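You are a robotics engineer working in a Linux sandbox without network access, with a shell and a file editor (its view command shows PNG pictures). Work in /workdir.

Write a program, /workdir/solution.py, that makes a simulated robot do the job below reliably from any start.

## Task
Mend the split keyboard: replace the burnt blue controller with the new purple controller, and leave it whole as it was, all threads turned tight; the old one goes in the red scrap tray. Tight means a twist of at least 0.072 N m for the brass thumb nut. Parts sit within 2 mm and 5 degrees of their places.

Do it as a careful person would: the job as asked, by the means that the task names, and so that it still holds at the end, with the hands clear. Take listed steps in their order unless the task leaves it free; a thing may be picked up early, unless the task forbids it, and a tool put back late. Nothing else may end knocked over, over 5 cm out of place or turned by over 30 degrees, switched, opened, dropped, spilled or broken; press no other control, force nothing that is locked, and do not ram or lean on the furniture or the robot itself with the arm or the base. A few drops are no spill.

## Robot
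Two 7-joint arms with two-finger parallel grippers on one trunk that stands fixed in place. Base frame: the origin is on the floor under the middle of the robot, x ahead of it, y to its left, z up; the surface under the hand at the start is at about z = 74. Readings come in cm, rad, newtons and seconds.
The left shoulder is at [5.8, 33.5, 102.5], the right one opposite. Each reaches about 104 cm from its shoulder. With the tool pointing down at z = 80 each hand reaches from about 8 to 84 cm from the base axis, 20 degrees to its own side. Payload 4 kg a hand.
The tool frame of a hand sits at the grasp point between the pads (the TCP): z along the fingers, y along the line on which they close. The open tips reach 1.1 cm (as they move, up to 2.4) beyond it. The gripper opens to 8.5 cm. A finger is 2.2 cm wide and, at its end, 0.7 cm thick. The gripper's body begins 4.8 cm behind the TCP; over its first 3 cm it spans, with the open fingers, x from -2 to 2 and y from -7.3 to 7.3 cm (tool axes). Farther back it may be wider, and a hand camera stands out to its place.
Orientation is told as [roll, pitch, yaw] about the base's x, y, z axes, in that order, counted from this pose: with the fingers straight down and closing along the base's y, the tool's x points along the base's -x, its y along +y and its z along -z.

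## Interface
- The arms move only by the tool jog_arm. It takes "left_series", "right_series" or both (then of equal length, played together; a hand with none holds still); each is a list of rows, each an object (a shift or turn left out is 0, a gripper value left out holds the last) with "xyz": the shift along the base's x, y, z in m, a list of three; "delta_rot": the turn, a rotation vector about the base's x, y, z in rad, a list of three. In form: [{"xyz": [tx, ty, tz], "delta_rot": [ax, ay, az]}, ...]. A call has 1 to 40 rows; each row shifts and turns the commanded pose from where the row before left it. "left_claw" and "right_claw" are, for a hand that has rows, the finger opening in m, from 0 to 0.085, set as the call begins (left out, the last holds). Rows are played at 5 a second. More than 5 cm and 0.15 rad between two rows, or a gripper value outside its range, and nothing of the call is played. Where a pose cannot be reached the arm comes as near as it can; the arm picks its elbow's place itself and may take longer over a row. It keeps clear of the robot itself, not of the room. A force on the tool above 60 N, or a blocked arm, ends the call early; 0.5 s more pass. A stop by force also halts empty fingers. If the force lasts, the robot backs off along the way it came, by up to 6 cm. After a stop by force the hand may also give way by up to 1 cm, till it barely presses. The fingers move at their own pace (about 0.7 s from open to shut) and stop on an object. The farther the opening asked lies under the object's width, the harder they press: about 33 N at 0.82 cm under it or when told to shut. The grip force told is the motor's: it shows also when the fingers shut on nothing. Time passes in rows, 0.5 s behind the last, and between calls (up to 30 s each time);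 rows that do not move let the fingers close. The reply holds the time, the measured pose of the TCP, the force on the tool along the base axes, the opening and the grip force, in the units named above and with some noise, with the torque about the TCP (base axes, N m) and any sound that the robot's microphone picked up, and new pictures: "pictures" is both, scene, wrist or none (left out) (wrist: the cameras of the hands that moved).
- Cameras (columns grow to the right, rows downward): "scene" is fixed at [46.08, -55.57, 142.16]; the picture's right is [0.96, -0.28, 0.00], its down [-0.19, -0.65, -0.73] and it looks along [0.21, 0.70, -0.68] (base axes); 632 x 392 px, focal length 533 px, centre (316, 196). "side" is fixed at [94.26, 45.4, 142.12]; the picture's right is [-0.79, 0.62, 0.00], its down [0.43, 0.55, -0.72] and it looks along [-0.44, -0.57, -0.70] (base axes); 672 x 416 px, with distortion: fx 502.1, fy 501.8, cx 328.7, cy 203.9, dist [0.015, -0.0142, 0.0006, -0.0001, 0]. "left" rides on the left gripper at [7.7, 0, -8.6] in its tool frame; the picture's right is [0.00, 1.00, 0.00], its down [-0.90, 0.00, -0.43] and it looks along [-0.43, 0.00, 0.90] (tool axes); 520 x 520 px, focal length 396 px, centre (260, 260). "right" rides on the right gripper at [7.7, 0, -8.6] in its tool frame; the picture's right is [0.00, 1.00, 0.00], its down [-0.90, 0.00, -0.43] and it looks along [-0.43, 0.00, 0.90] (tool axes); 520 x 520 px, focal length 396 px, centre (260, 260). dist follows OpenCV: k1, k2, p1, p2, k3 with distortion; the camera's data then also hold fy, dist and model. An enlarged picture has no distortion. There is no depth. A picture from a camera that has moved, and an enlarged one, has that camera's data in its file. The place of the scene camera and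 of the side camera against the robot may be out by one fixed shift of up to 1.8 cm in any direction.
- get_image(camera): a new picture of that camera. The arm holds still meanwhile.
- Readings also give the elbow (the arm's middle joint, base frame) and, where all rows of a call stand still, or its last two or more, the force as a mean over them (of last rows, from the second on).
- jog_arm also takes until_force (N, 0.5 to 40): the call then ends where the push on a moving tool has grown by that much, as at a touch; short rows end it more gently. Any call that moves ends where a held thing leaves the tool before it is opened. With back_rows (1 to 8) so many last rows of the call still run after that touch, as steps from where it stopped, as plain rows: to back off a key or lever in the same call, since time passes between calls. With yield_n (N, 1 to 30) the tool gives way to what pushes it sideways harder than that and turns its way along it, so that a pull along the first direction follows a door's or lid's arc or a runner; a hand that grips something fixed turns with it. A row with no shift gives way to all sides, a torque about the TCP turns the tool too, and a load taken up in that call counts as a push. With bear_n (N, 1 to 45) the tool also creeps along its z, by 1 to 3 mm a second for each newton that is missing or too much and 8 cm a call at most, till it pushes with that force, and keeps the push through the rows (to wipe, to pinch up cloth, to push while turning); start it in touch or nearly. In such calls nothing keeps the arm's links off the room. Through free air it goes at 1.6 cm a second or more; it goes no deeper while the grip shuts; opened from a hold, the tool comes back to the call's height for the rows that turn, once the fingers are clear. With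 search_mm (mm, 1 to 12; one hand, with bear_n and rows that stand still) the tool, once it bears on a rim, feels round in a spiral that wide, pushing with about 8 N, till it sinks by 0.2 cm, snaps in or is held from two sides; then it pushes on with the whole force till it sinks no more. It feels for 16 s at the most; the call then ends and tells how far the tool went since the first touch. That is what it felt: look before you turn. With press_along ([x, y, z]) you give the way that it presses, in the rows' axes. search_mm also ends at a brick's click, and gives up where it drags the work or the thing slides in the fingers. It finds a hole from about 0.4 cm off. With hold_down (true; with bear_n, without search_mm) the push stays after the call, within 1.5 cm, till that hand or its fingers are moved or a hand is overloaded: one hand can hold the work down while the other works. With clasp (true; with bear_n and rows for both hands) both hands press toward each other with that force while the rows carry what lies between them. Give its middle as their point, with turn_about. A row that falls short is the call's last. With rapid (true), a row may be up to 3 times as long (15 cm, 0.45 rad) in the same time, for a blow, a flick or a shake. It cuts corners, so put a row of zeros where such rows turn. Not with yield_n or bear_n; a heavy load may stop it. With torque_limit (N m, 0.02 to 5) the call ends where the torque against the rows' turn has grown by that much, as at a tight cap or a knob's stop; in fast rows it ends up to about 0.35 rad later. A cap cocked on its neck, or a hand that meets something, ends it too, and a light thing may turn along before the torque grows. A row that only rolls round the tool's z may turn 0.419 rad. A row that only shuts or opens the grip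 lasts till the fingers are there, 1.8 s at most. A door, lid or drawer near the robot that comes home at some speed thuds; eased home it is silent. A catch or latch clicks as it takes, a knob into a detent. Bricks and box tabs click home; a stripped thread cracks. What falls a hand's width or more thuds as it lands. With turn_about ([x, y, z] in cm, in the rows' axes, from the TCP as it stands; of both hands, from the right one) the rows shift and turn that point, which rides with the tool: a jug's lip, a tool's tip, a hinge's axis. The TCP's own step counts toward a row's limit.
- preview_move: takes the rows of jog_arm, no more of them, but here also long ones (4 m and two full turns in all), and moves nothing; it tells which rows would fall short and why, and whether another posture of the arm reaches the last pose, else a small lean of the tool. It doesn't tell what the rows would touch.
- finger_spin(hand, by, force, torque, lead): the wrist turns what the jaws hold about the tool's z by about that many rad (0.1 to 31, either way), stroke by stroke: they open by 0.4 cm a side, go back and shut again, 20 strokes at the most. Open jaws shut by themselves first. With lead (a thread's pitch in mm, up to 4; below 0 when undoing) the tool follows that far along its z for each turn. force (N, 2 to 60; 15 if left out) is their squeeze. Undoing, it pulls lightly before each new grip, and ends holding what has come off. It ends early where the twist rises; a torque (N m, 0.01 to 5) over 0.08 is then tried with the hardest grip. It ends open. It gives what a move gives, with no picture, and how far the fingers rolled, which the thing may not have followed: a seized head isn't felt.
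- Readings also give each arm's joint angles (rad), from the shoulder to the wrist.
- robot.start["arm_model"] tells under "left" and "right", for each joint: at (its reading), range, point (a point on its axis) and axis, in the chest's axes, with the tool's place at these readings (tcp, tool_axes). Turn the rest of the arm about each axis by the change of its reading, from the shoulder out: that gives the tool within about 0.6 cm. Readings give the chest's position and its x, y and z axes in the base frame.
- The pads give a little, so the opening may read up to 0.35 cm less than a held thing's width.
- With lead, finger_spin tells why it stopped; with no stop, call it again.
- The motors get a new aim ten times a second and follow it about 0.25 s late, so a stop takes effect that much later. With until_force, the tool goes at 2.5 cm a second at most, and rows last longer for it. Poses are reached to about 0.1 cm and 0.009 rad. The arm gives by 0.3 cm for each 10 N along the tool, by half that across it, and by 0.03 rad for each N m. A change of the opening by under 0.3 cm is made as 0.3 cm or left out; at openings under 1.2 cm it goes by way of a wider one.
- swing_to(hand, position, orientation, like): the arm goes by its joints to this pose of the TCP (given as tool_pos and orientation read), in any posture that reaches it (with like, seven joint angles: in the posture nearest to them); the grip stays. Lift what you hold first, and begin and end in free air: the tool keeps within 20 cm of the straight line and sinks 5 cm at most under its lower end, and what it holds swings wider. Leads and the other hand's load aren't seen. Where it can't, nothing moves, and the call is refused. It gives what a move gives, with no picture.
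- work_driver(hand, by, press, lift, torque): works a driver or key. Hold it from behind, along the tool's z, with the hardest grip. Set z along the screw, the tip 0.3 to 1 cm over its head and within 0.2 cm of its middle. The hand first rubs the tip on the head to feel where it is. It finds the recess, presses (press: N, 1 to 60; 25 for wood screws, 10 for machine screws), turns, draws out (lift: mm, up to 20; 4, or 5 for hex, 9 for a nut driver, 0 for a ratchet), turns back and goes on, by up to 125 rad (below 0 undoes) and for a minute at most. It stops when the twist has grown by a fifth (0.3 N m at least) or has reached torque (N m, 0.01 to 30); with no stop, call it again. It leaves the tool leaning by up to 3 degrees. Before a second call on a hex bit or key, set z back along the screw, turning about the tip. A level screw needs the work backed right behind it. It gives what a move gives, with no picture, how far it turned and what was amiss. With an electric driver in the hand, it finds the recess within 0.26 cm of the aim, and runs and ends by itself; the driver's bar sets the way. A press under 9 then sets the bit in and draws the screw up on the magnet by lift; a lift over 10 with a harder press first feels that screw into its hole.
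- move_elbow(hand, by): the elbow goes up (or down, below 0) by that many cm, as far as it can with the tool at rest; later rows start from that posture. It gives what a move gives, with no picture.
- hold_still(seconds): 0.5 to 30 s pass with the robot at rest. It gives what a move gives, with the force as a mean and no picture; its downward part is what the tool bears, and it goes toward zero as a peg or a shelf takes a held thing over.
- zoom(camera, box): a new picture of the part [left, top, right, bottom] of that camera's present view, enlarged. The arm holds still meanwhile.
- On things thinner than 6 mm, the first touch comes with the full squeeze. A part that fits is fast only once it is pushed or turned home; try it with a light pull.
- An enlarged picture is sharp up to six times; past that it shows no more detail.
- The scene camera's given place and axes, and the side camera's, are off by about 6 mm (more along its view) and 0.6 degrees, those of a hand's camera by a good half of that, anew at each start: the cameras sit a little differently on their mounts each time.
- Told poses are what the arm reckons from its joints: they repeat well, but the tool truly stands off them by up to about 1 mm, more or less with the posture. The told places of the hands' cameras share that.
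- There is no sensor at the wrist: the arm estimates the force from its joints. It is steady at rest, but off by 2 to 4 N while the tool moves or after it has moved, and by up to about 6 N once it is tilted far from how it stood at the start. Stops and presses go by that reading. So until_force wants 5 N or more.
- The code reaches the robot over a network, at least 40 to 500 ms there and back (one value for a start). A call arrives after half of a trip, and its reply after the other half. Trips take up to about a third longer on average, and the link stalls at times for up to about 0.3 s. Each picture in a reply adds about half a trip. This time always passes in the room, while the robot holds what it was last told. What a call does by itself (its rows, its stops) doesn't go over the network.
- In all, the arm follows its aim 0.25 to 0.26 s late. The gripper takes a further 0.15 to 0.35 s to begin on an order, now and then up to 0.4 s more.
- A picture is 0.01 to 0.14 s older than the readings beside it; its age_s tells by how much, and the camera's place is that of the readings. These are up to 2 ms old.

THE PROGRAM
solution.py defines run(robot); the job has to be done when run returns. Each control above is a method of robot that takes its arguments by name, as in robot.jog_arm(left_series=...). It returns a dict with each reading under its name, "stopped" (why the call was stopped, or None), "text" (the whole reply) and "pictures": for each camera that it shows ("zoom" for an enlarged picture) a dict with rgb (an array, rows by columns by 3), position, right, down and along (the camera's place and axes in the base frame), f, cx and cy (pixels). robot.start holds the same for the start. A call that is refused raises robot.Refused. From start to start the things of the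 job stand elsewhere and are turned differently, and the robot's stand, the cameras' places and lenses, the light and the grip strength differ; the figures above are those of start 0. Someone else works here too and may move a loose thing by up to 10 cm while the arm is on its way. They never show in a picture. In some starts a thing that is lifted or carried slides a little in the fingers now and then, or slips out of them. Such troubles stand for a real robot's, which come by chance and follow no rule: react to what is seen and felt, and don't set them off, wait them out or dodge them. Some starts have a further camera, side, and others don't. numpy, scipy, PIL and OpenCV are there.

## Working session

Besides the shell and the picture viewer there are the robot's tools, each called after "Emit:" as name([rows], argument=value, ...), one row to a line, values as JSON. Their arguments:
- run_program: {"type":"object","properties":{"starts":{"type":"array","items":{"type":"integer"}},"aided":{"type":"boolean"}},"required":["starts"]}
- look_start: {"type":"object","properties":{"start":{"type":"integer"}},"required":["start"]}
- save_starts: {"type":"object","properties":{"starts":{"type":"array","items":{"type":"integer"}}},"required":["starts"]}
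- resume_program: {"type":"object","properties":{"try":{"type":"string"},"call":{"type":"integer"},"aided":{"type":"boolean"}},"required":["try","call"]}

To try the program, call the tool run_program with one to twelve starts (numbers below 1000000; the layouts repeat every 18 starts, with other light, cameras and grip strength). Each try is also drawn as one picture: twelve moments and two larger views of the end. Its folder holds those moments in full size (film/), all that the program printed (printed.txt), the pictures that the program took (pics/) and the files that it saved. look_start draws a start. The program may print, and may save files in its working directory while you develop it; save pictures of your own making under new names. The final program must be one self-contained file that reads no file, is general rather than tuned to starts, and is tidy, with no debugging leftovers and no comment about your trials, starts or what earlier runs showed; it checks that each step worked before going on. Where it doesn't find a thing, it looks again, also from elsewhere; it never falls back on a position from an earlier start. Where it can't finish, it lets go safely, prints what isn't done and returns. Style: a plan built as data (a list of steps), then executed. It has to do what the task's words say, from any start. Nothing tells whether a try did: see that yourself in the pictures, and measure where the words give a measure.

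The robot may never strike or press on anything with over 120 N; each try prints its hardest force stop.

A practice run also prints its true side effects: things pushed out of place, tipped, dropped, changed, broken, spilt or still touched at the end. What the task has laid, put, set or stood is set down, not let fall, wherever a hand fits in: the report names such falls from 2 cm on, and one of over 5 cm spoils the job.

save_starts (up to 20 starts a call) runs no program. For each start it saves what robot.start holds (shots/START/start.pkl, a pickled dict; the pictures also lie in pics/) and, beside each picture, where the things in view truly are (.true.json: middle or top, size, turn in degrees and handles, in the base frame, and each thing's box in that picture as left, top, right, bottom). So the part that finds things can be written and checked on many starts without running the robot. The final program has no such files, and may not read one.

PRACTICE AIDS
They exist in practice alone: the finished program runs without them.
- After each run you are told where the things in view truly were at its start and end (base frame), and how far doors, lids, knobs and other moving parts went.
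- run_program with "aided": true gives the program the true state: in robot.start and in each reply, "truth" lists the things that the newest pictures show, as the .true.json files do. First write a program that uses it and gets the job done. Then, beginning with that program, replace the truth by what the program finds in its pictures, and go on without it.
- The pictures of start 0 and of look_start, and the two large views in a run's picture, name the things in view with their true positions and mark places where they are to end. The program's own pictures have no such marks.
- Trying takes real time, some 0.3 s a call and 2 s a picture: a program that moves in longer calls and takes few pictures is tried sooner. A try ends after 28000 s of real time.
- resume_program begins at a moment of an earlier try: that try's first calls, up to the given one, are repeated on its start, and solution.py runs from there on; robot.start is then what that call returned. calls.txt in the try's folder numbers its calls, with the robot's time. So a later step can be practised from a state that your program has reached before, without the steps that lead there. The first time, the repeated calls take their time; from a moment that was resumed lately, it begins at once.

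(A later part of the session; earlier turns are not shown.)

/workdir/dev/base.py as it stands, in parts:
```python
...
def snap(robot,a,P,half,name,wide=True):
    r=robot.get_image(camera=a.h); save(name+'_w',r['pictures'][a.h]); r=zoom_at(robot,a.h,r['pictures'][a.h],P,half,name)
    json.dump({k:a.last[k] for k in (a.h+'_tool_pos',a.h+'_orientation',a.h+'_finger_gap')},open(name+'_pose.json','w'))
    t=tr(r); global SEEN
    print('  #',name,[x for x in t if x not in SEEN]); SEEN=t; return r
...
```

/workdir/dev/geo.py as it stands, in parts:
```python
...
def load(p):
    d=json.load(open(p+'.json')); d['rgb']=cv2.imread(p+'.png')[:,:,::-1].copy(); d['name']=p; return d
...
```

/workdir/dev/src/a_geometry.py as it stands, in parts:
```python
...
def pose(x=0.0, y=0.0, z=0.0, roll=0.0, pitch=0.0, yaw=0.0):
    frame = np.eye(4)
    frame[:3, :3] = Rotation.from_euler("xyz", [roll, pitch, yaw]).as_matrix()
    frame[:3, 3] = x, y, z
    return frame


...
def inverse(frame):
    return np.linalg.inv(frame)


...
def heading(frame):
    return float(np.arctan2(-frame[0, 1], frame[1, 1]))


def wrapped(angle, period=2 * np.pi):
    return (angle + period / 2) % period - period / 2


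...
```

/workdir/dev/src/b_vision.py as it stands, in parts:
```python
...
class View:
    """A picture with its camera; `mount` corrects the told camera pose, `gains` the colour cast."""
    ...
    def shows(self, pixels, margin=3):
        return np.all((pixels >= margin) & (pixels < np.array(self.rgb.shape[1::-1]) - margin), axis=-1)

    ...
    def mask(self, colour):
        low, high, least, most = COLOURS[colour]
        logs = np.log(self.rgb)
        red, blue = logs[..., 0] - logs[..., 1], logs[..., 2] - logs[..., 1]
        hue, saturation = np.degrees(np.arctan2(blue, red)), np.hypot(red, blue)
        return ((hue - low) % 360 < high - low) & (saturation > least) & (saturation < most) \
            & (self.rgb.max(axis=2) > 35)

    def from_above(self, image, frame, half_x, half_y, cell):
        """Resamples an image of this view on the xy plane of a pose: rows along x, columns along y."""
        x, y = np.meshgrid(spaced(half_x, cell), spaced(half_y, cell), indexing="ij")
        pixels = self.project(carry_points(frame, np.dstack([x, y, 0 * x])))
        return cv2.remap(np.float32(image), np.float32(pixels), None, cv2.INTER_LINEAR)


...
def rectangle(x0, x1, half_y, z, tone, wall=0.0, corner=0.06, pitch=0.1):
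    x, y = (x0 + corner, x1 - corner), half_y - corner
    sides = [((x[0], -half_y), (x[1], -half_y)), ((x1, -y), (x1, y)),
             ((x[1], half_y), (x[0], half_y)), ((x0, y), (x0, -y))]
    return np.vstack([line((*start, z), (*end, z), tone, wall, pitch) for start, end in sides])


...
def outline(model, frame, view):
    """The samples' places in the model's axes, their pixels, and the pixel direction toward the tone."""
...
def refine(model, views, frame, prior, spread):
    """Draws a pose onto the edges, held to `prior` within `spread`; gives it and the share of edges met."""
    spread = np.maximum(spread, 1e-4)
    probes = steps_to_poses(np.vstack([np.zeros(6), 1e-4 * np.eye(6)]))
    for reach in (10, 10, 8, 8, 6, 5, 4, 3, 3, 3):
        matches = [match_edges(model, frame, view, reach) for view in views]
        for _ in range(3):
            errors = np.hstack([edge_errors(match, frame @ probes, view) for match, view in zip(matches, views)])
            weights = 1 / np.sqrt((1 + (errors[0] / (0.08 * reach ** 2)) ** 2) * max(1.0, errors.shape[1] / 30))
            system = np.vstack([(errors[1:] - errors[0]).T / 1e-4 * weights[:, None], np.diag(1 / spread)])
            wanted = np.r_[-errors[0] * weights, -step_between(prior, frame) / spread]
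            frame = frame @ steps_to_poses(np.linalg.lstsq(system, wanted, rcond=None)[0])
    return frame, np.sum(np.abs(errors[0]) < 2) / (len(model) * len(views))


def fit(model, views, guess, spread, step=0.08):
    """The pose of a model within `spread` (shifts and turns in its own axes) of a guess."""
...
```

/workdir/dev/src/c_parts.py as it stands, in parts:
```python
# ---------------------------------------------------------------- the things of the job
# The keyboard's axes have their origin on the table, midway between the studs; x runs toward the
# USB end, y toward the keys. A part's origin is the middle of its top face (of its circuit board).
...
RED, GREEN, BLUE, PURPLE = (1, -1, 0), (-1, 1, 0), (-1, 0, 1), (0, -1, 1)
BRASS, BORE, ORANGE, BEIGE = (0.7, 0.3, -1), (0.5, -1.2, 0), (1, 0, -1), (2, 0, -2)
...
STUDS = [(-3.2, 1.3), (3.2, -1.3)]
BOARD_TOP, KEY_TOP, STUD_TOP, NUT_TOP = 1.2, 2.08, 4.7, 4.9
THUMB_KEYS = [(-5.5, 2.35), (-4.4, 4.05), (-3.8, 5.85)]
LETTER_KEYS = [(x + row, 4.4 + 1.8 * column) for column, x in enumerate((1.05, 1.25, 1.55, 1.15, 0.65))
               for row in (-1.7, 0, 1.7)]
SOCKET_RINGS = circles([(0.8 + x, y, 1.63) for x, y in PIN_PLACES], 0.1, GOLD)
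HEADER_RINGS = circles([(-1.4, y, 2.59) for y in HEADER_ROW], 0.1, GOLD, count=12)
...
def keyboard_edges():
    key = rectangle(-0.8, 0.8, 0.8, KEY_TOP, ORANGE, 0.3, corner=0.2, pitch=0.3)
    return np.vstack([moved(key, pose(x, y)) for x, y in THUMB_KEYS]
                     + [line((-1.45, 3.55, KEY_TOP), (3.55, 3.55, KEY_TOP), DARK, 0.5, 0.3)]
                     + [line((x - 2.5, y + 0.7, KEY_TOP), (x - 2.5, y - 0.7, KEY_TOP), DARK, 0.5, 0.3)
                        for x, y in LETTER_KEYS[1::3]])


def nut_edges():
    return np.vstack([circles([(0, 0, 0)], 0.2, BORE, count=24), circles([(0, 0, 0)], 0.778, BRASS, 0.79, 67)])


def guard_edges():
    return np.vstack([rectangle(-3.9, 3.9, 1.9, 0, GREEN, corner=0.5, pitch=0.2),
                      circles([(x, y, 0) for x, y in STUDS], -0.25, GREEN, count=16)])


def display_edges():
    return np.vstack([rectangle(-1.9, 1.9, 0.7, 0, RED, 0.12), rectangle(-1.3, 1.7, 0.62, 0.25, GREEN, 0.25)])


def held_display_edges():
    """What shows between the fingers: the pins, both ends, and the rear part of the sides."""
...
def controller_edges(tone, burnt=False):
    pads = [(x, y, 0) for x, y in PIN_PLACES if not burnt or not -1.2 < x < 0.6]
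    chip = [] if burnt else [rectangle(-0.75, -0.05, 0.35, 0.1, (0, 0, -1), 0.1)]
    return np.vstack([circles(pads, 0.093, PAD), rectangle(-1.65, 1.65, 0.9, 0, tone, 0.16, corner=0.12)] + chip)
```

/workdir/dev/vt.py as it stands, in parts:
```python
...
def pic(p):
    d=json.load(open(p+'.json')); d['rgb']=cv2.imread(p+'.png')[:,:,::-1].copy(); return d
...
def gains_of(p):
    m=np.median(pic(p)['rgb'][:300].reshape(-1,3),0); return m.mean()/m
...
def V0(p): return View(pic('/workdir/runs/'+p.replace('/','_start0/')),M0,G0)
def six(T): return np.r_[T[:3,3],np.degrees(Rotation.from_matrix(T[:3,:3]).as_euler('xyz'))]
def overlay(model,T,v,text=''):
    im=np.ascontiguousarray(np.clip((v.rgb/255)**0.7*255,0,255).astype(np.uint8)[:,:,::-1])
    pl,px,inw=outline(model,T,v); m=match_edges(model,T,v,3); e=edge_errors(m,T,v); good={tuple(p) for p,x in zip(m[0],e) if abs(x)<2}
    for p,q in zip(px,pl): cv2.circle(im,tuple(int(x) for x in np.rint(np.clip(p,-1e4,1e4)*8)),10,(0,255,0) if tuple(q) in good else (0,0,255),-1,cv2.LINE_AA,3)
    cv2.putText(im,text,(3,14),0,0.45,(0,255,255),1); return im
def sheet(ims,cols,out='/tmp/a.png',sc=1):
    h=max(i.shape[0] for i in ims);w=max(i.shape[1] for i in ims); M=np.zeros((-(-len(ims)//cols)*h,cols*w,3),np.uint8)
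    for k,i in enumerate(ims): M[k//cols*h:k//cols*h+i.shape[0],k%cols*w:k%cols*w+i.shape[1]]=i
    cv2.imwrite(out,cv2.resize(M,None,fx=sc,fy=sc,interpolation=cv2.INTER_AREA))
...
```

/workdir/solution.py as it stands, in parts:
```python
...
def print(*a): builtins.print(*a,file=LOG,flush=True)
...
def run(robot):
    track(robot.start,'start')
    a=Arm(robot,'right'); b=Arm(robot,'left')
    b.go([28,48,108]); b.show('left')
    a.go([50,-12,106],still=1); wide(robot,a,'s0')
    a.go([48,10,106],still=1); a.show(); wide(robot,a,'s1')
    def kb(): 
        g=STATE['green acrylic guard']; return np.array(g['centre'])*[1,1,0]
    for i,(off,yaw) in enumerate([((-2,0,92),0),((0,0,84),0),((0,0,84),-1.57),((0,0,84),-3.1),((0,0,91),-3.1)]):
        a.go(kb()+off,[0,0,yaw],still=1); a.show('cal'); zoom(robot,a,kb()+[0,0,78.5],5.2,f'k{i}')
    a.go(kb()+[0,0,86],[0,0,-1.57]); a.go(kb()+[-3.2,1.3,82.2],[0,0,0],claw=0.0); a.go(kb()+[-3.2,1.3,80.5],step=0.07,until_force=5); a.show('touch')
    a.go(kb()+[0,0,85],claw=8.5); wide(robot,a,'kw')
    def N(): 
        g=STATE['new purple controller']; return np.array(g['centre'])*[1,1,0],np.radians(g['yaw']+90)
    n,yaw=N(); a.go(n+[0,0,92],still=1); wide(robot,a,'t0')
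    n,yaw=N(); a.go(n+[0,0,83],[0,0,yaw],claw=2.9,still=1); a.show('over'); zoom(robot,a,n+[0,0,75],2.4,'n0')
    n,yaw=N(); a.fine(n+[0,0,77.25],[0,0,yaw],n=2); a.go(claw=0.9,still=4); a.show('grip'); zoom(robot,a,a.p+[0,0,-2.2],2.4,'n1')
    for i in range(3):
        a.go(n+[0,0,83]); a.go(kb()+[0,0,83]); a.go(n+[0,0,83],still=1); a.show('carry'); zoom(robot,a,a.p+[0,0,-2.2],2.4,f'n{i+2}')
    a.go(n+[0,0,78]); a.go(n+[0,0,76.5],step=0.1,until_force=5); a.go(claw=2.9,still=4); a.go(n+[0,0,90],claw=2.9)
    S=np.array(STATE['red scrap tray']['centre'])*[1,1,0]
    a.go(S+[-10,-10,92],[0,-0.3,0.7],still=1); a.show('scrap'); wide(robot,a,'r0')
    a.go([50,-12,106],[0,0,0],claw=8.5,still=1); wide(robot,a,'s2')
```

```bash
cd /workdir; cat >> dev/src/c_parts.py <<'E'
@dataclass(frozen=True, eq=False)
class Fixture:
    """A big thing on the table, and the patch of colour that gives it away."""
    name: str
    edges: np.ndarray
    colour: str
    patch: np.ndarray       # the patch's pose in the thing's axes, x along its length
    patch_size: tuple


@dataclass(frozen=True, eq=False)
class Part:
    name: str
    colour: str
    edges: np.ndarray
    held_edges: np.ndarray
    size: tuple             # length, width between the fingers, height of the origin over the foot
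    grip_at: tuple          # x of the fingers' middle, depth of the fingertips under the origin
    seat: np.ndarray        # its place in the keyboard's axes
    spot: tuple             # where it waits in the spares tray: x, y, height of what bears it
    plug_force: float = 0.0

    @property
    def width(self):
        return self.size[1]

    @property
    def round(self):
        return self.size[0] == self.size[1]


KEYBOARD = Fixture("keyboard", keyboard_edges(), "orange", pose(-4.62, 4.1, KEY_TOP, yaw=1.12), (5.9, 2.4))
SPARES = Fixture("spares tray", rectangle(-8.5, 8.5, 10.5, 1.2, BEIGE, 1.2, corner=1.2, pitch=0.4),
                 "beige", pose(z=0.8, yaw=np.pi / 2), (21.0, 17.0))
SCRAP = Fixture("scrap tray", rectangle(-4.5, 4.5, 5.5, 2.2, RED, 2.2, corner=1.2, pitch=0.3),
                "red", pose(z=1.5, yaw=np.pi / 2), (11.4, 9.6))
TRAY_FLOOR, RAIL_TOP = 0.4, 1.15

NEAR_NUT, FAR_NUT = (
    Part(name, "brass", nut_edges(), nut_edges(), (1.56, 1.56, 1.1), (0, 0.95), pose(*stud, NUT_TOP), spot)
    for name, stud, spot in zip(("near thumb nut", "far thumb nut"), STUDS,
                                ((4.0, 6.0, TRAY_FLOOR), (4.0, 1.0, TRAY_FLOOR))))
GUARD = Part("guard", "green", guard_edges(), guard_edges(), (7.8, 3.8, 0.3), (0, 0.65),
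             pose(z=3.8), (2.45, -6.16, RAIL_TOP))
DISPLAY = Part("display", "red", display_edges(), held_display_edges(), (3.8, 1.4, 0.79), (-0.85, 0.52),
               pose(0.2, 0, 3.0), (-3.6, -1.0, TRAY_FLOOR), plug_force=27)
OLD_CONTROLLER, NEW_CONTROLLER = (
    Part(name, colour, edges, edges, (3.3, 1.8, 0.81), (0, 0.3), pose(0.8, 0, 2.04), spot, plug_force=34)
    for name, colour, edges, spot in (
        ("burnt controller", "blue", controller_edges(BLUE, burnt=True), (-3.8, -6.5, TRAY_FLOOR)),
        ("new controller", "purple", controller_edges(PURPLE), (-3.5, 6.0, TRAY_FLOOR))))


def patches(views, colour, frame, half, cell, bridge):
    """Patches of a colour on the level of a pose, within `half` of it: pose (x along it), length, width."""
    seen = np.max([view.from_above(view.mask(colour), frame, half, half, cell) for view in views], axis=0) > 0.5
    reach = 2 * int(bridge / cell / 2) + 1
    seen = cv2.morphologyEx(np.uint8(seen), cv2.MORPH_CLOSE, cv2.getStructuringElement(cv2.MORPH_ELLIPSE, (reach, reach)))
    found = []
    for contour in cv2.findContours(seen, cv2.RETR_EXTERNAL, cv2.CHAIN_APPROX_SIMPLE)[0]:
        corners = (cv2.boxPoints(cv2.minAreaRect(contour))[:, ::-1] - len(seen) // 2) * cell
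        short, long = sorted(np.diff(corners[:3], axis=0), key=np.linalg.norm)
        place = frame @ pose(*corners.mean(axis=0), yaw=wrapped(np.arctan2(long[1], long[0]), np.pi))
        found.append((place, np.linalg.norm(long) + cell, np.linalg.norm(short) + cell))
    return found


def recognise(fixture, views, table):
    """A fixture's pose in pictures of the whole table, or None."""
    found = []
    for place, *size in patches(views, fixture.colour, pose(60, 0, table + fixture.patch[2, 3]), 55, 0.15, 0.9):
        if np.allclose(size, fixture.patch_size, rtol=0.15, atol=0.8):
            guesses = [place @ pose(yaw=turn) @ inverse(fixture.patch) for turn in (0, np.pi)]
            found += [fit(fixture.edges, views, guess, (0.9, 0.9, 0, 0, 0, 0.15), step=0.3) for guess in guesses
                      if fixture is KEYBOARD or abs(heading(guess)) <= np.pi / 2]
    frame, share = max(found, key=lambda result: result[1], default=(None, 0))
    return frame if share > 0.4 else None


class KeyTracker:
    """Follows the keyboard by the letters on its keys, as they looked when its pose was well known."""
    CELL, LETTER, RANGE = 0.03, 0.66, 0.75

    def __init__(self, view, keyboard):
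        self.letters = [(key, self.cut(view, keyboard, key, self.LETTER)) for key in THUMB_KEYS[1:] + LETTER_KEYS]

    def cut(self, view, keyboard, key, half):
        return view.from_above(view.rgb[..., 1], keyboard @ pose(*key, KEY_TOP), half, half, self.CELL)

    def shifts(self, view, keyboard):
        for key, letter in self.letters:
            scores = cv2.matchTemplate(self.cut(view, keyboard, key, self.LETTER + self.RANGE), letter,
                                       cv2.TM_CCOEFF_NORMED)
            row, column = np.add(np.unravel_index(np.argmax(scores[1:-1, 1:-1]), np.subtract(scores.shape, 2)), 1)
            if scores[row, column] > 0.85 and letter.min() > 0:
                fine = [0.5 * (before - after) / min(before - 2 * top + after, -1e-6) for before, top, after in
                        (scores[row - 1:row + 2, column], scores[row, column - 1:column + 2])]
                yield (*key, *((np.add((row, column), fine) - len(scores) // 2) * self.CELL))

    def follow(self, view, keyboard):
        """The keyboard's pose now, or None if it is not near the pose given."""
        for _ in range(3):
            shifts = np.array(list(self.shifts(view, keyboard)))
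            if len(shifts) < 4:
                return None
            x, y, dx, dy = shifts.T
            result = least_squares(lambda p: np.r_[p[0] - p[2] * y - dx, p[1] + p[2] * x - dy], np.zeros(3),
                                   loss="soft_l1", f_scale=0.01)
            keyboard = keyboard @ pose(*result.x[:2], yaw=result.x[2])
        return keyboard if np.sum(np.hypot(*result.fun.reshape(2, -1)) < 0.04) >= 4 else None


E
python - <<'E'
s=open('/workdir/dev/src/b_vision.py').read()
s=s.replace("""    return frame, np.sum(np.abs(errors[0]) < 2) / (len(model) * len(views))""","""    shown = sum(np.sum(view.shows(outline(model, frame, view)[1])) for view in views)
    return frame, np.sum(np.abs(errors[0]) < 2) / max(shown, 0.3 * len(model))""")
open('/workdir/dev/src/b_vision.py','w').write(s)
E
cat > /tmp/m.py <<'E'
exec(open('/workdir/dev/vt.py').read())
import time
ims=[]
for st in (1,2,7,12,14,15,22,27):
    d=f'/workdir/runs/013_start{st}/'; g=gains_of(d+'s0'); M=np.load(d+'mount.npy')
    tr={t['name']:t for n in('s0','s1') for t in json.load(open(d+n+'_pose.json'))['truth']}
    vs=[View(pic(d+n),M,g) for n in('s0','s1')]; o=[]; t0=time.time()
    for F,n,close in((KEYBOARD,'split keyboard half','kw'),(SPARES,'beige spares tray','t0'),(SCRAP,'red scrap tray','r0')):
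        T=recognise(F,vs,74.); t=tr[n]; c=np.array(t['centre'][:2])+((1.2,-5.2) if F is KEYBOARD else 0)
        if T is None: o.append('NONE %s'%[np.round(s,1) for p,*s in patches(vs,F.colour,pose(60,0,74+F.patch[2,3]),55,.15,.9) if s[0]>3]); continue
        sh=refine(F.edges,vs,T,T,np.array([.1,.1,0,0,0,.01]))[1]
        v=View(pic(d+close),M,g); T2,sh2=fit(F.edges,[v],T,(.6,.6,0,0,0,.03),.2)
        o.append('%s %.1f (%.2f) -> %s (%.2f)'%((T[:2,3]-c).round(2),np.degrees(heading(T))-t['yaw']-90,sh,(T2[:2,3]-c).round(2),sh2))
        if st in(2,): ims+=[overlay(F.edges,T,vs[F is SCRAP]),overlay(F.edges,T2,v)]
    print(st,*o,'%.1fs'%(time.time()-t0),sep=' | ')
sheet(ims[0::2]+ims[1::2],3)
K=pose(65.912,-5.26,74,yaw=np.radians(.33))@pose(-.8,0,0)
v=V0('010/b0');Kr,s=fit(np.vstack([SOCKET_RINGS,HEADER_RINGS]),[v],K,(.2,.2,0,0,0,.02)); print('rings',six(Kr),s)
tk=KeyTracker(V0('010/b0a_w'),Kr)
for n in ['009/b0','009/b1','009/b2','009/b4','010/c0','010/c3','010/c4','010/c5','010/c9','010/e0','010/e1','011/h0','011/h1','011/m0c','011/m1c']:
    v=V0(n+'_w'); T=tk.follow(v,Kr@pose(.2,.1,yaw=.02)); 
    R,s=fit(np.vstack([SOCKET_RINGS,HEADER_RINGS]) if 'b' in n else HEADER_RINGS,[V0(n)],Kr,(.1,.1,0,0,0,.02 if 'b' in n else 0))
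    print(n,None if T is None else six(T)[[0,1,5]],len(list(tk.shifts(v,Kr))),'rings',six(R)[[0,1,5]],round(s,2))
E
python /tmp/m.py
```

```text
1 | [-0.18  0.14] 0.6 (0.96) -> [-0.09 -0.04] (0.98) | NONE [array([3.4, 1.2], dtype=float32), array([3.9, 1.7], dtype=float32), array([4.7, 3. ], dtype=float32), array([3. , 1.1], dtype=float32), array([3.5, 1.1], dtype=float32), array([8.7, 8. ], dtype=float32), array([6.8, 5. ], dtype=float32), array([8.8, 5.1], dtype=float32), array([5.6, 1.6], dtype=float32), array([19. ,  7.4], dtype=float32), array([5.8, 1.5], dtype=float32), array([34.6, 25.4], dtype=float32), array([22.4,  5.8], dtype=float32)] | [-0.16  0.04] 0.6 (0.79) -> [0.1  0.02] (0.50) | 1.2s
2 | [-0.01  0.18] 0.3 (0.99) -> [-0.    0.16] (0.98) | [0.1  0.05] 0.1 (0.98) -> [0.08 0.07] (1.00) | [0.04 0.15] 0.1 (0.99) -> [0.09 0.33] (0.60) | 1.5s
7 | [0.02 0.18] -0.3 (0.96) -> [-0.04  0.25] (0.99) | NONE [array([7.4, 0.6], dtype=float32), array([24.2,  1.4], dtype=float32), array([7.6, 0.7], dtype=float32), array([8.4, 4.6], dtype=float32), array([7.5, 1. ], dtype=float32), array([3.6, 2.3], dtype=float32), array([5.3, 2.6], dtype=float32), array([3.5, 1.4], dtype=float32), array([4.8, 3.5], dtype=float32), array([3.4, 0.7], dtype=float32), array([13.6,  8.7], dtype=float32), array([6.8, 2.2], dtype=float32), array([3.8, 1.8], dtype=float32), array([19.4,  4.8], dtype=float32), array([22.1,  5.4], dtype=float32), array([18.8,  4.9], dtype=float32), array([4.6, 2. ], dtype=float32), array([43.1, 26.2], dtype=float32)] | [0.34 0.26] 1.5 (0.74) -> [0.23 0.28] (0.50) | 1.4s
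12 | [0.14 0.15] 0.3 (0.96) -> [0.11 0.08] (0.99) | [0.37 0.03] 1.0 (1.00) -> [0.19 0.02] (1.00) | [0.21 0.03] -0.2 (0.83) -> [0.25 0.16] (0.66) | 1.4s
14 | [-0.16  0.21] 0.1 (0.99) -> [-0.14  0.11] (0.95) | [31.91 29.  ] 76.7 (0.47) -> [32.69 29.19] (0.57) | [0.02 0.25] -0.1 (0.81) -> [-0.02  0.24] (0.79) | 1.5s
15 | [-0.08  0.09] 0.1 (0.99) -> [ 0.04 -0.01] (0.94) | NONE [array([4., 3.], dtype=float32), array([3.8, 1.3], dtype=float32), array([3.5, 1.2], dtype=float32), array([13. ,  6.2], dtype=float32), array([10.2,  7.9], dtype=float32), array([4.9, 2.7], dtype=float32), array([16.3,  5.7], dtype=float32), array([3.9, 1.6], dtype=float32), array([21.5,  3.8], dtype=float32), array([4.2, 1.6], dtype=float32), array([20.6,  4. ], dtype=float32), array([21.5,  2.8], dtype=float32), array([3.6, 1.1], dtype=float32), array([35.2, 18.2], dtype=float32)] | [0.13 0.04] 0.3 (0.64) -> [0.09 0.14] (0.51) | 1.2s
22 | [ 0.19 -0.09] -0.9 (0.71) -> [ 0.07 -0.02] (0.99) | [-0.1  -0.33] -1.2 (0.91) -> [ 0.04 -0.14] (0.95) | [ 0.51 -0.11] -1.2 (0.80) -> [ 0.4 -0. ] (0.51) | 1.3s
27 | [0.04 0.09] 0.2 (0.98) -> [0.17 0.02] (0.99) | [26.41 12.5 ] 72.4 (0.47) -> [25.84 13.32] (0.54) | [0.25 0.05] 1.0 (1.00) -> [0.29 0.26] (0.62) | 1.3s
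rings [65.119 -5.297 74.    -0.    -0.     0.082] 1.0
009/b0 [65.118 -5.281  0.341] 6 rings [65.119 -5.265  0.316] 0.99
009/b1 [65.121 -5.264  0.391] 7 rings [65.102 -5.258  0.353] 1.0
009/b2 [65.098 -5.27   0.205] 6 rings [65.104 -5.27   0.215] 1.0
009/b4 [65.104 -5.256  0.263] 12 rings [65.116 -5.264  0.305] 1.0
010/c0 [65.156 -5.306  0.28 ] 15 rings [65.166 -5.296  0.082] 1.0
010/c3 [65.076 -5.314  0.052] 16 rings [65.119 -5.297  0.082] 0.0
010/c4 [65.095 -5.294  0.069] 16 rings [65.119 -5.297  0.082] 0.0
010/c5 [65.078 -5.308  0.122] 11 rings [65.064 -5.298  0.082] 1.0
010/c9 [65.104 -5.295  0.099] 16 rings [65.103 -5.296  0.082] 1.0
010/e0 [65.087 -5.288  0.13 ] 16 rings [65.119 -5.297  0.082] 0.0
010/e1 [65.102 -5.3    0.174] 12 rings [65.073 -5.303  0.082] 0.85
011/h0 [65.09  -5.272  0.166] 13 rings [64.982 -5.079  0.082] 0.4
011/h1 [65.095 -5.286  0.145] 12 rings [64.991 -5.073  0.082] 0.33
011/m0c [65.12  -5.262  0.203] 9 rings [65.165 -5.234  0.082] 0.08
011/m1c [65.032 -5.288 -0.09 ] 11 rings [65.119 -5.297  0.082] 0.0
```

```bash
cd /workdir; cat > /tmp/m.py <<'E'
exec(open('/workdir/dev/vt.py').read())
ims=[];b=[]
for st in (1,7,15,27):
    d=f'/workdir/runs/013_start{st}/'; g=gains_of(d+'s0'); v=View(pic(d+'s0'),np.eye(4),g)
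    l=np.log(v.rgb); ims.append(np.clip(128+(v.rgb/v.rgb.mean(2,keepdims=True)-1)*900,0,255).astype(np.uint8)[:,:,::-1]); m=v.mask('beige'); im=np.clip(v.rgb,0,255).astype(np.uint8)[:,:,::-1].copy(); im[m]=im[m]*[.5,.5,1]; b.append(im)
sheet(ims+b,4,sc=.7)
E
python /tmp/m.py
```

```text
(no output)
```

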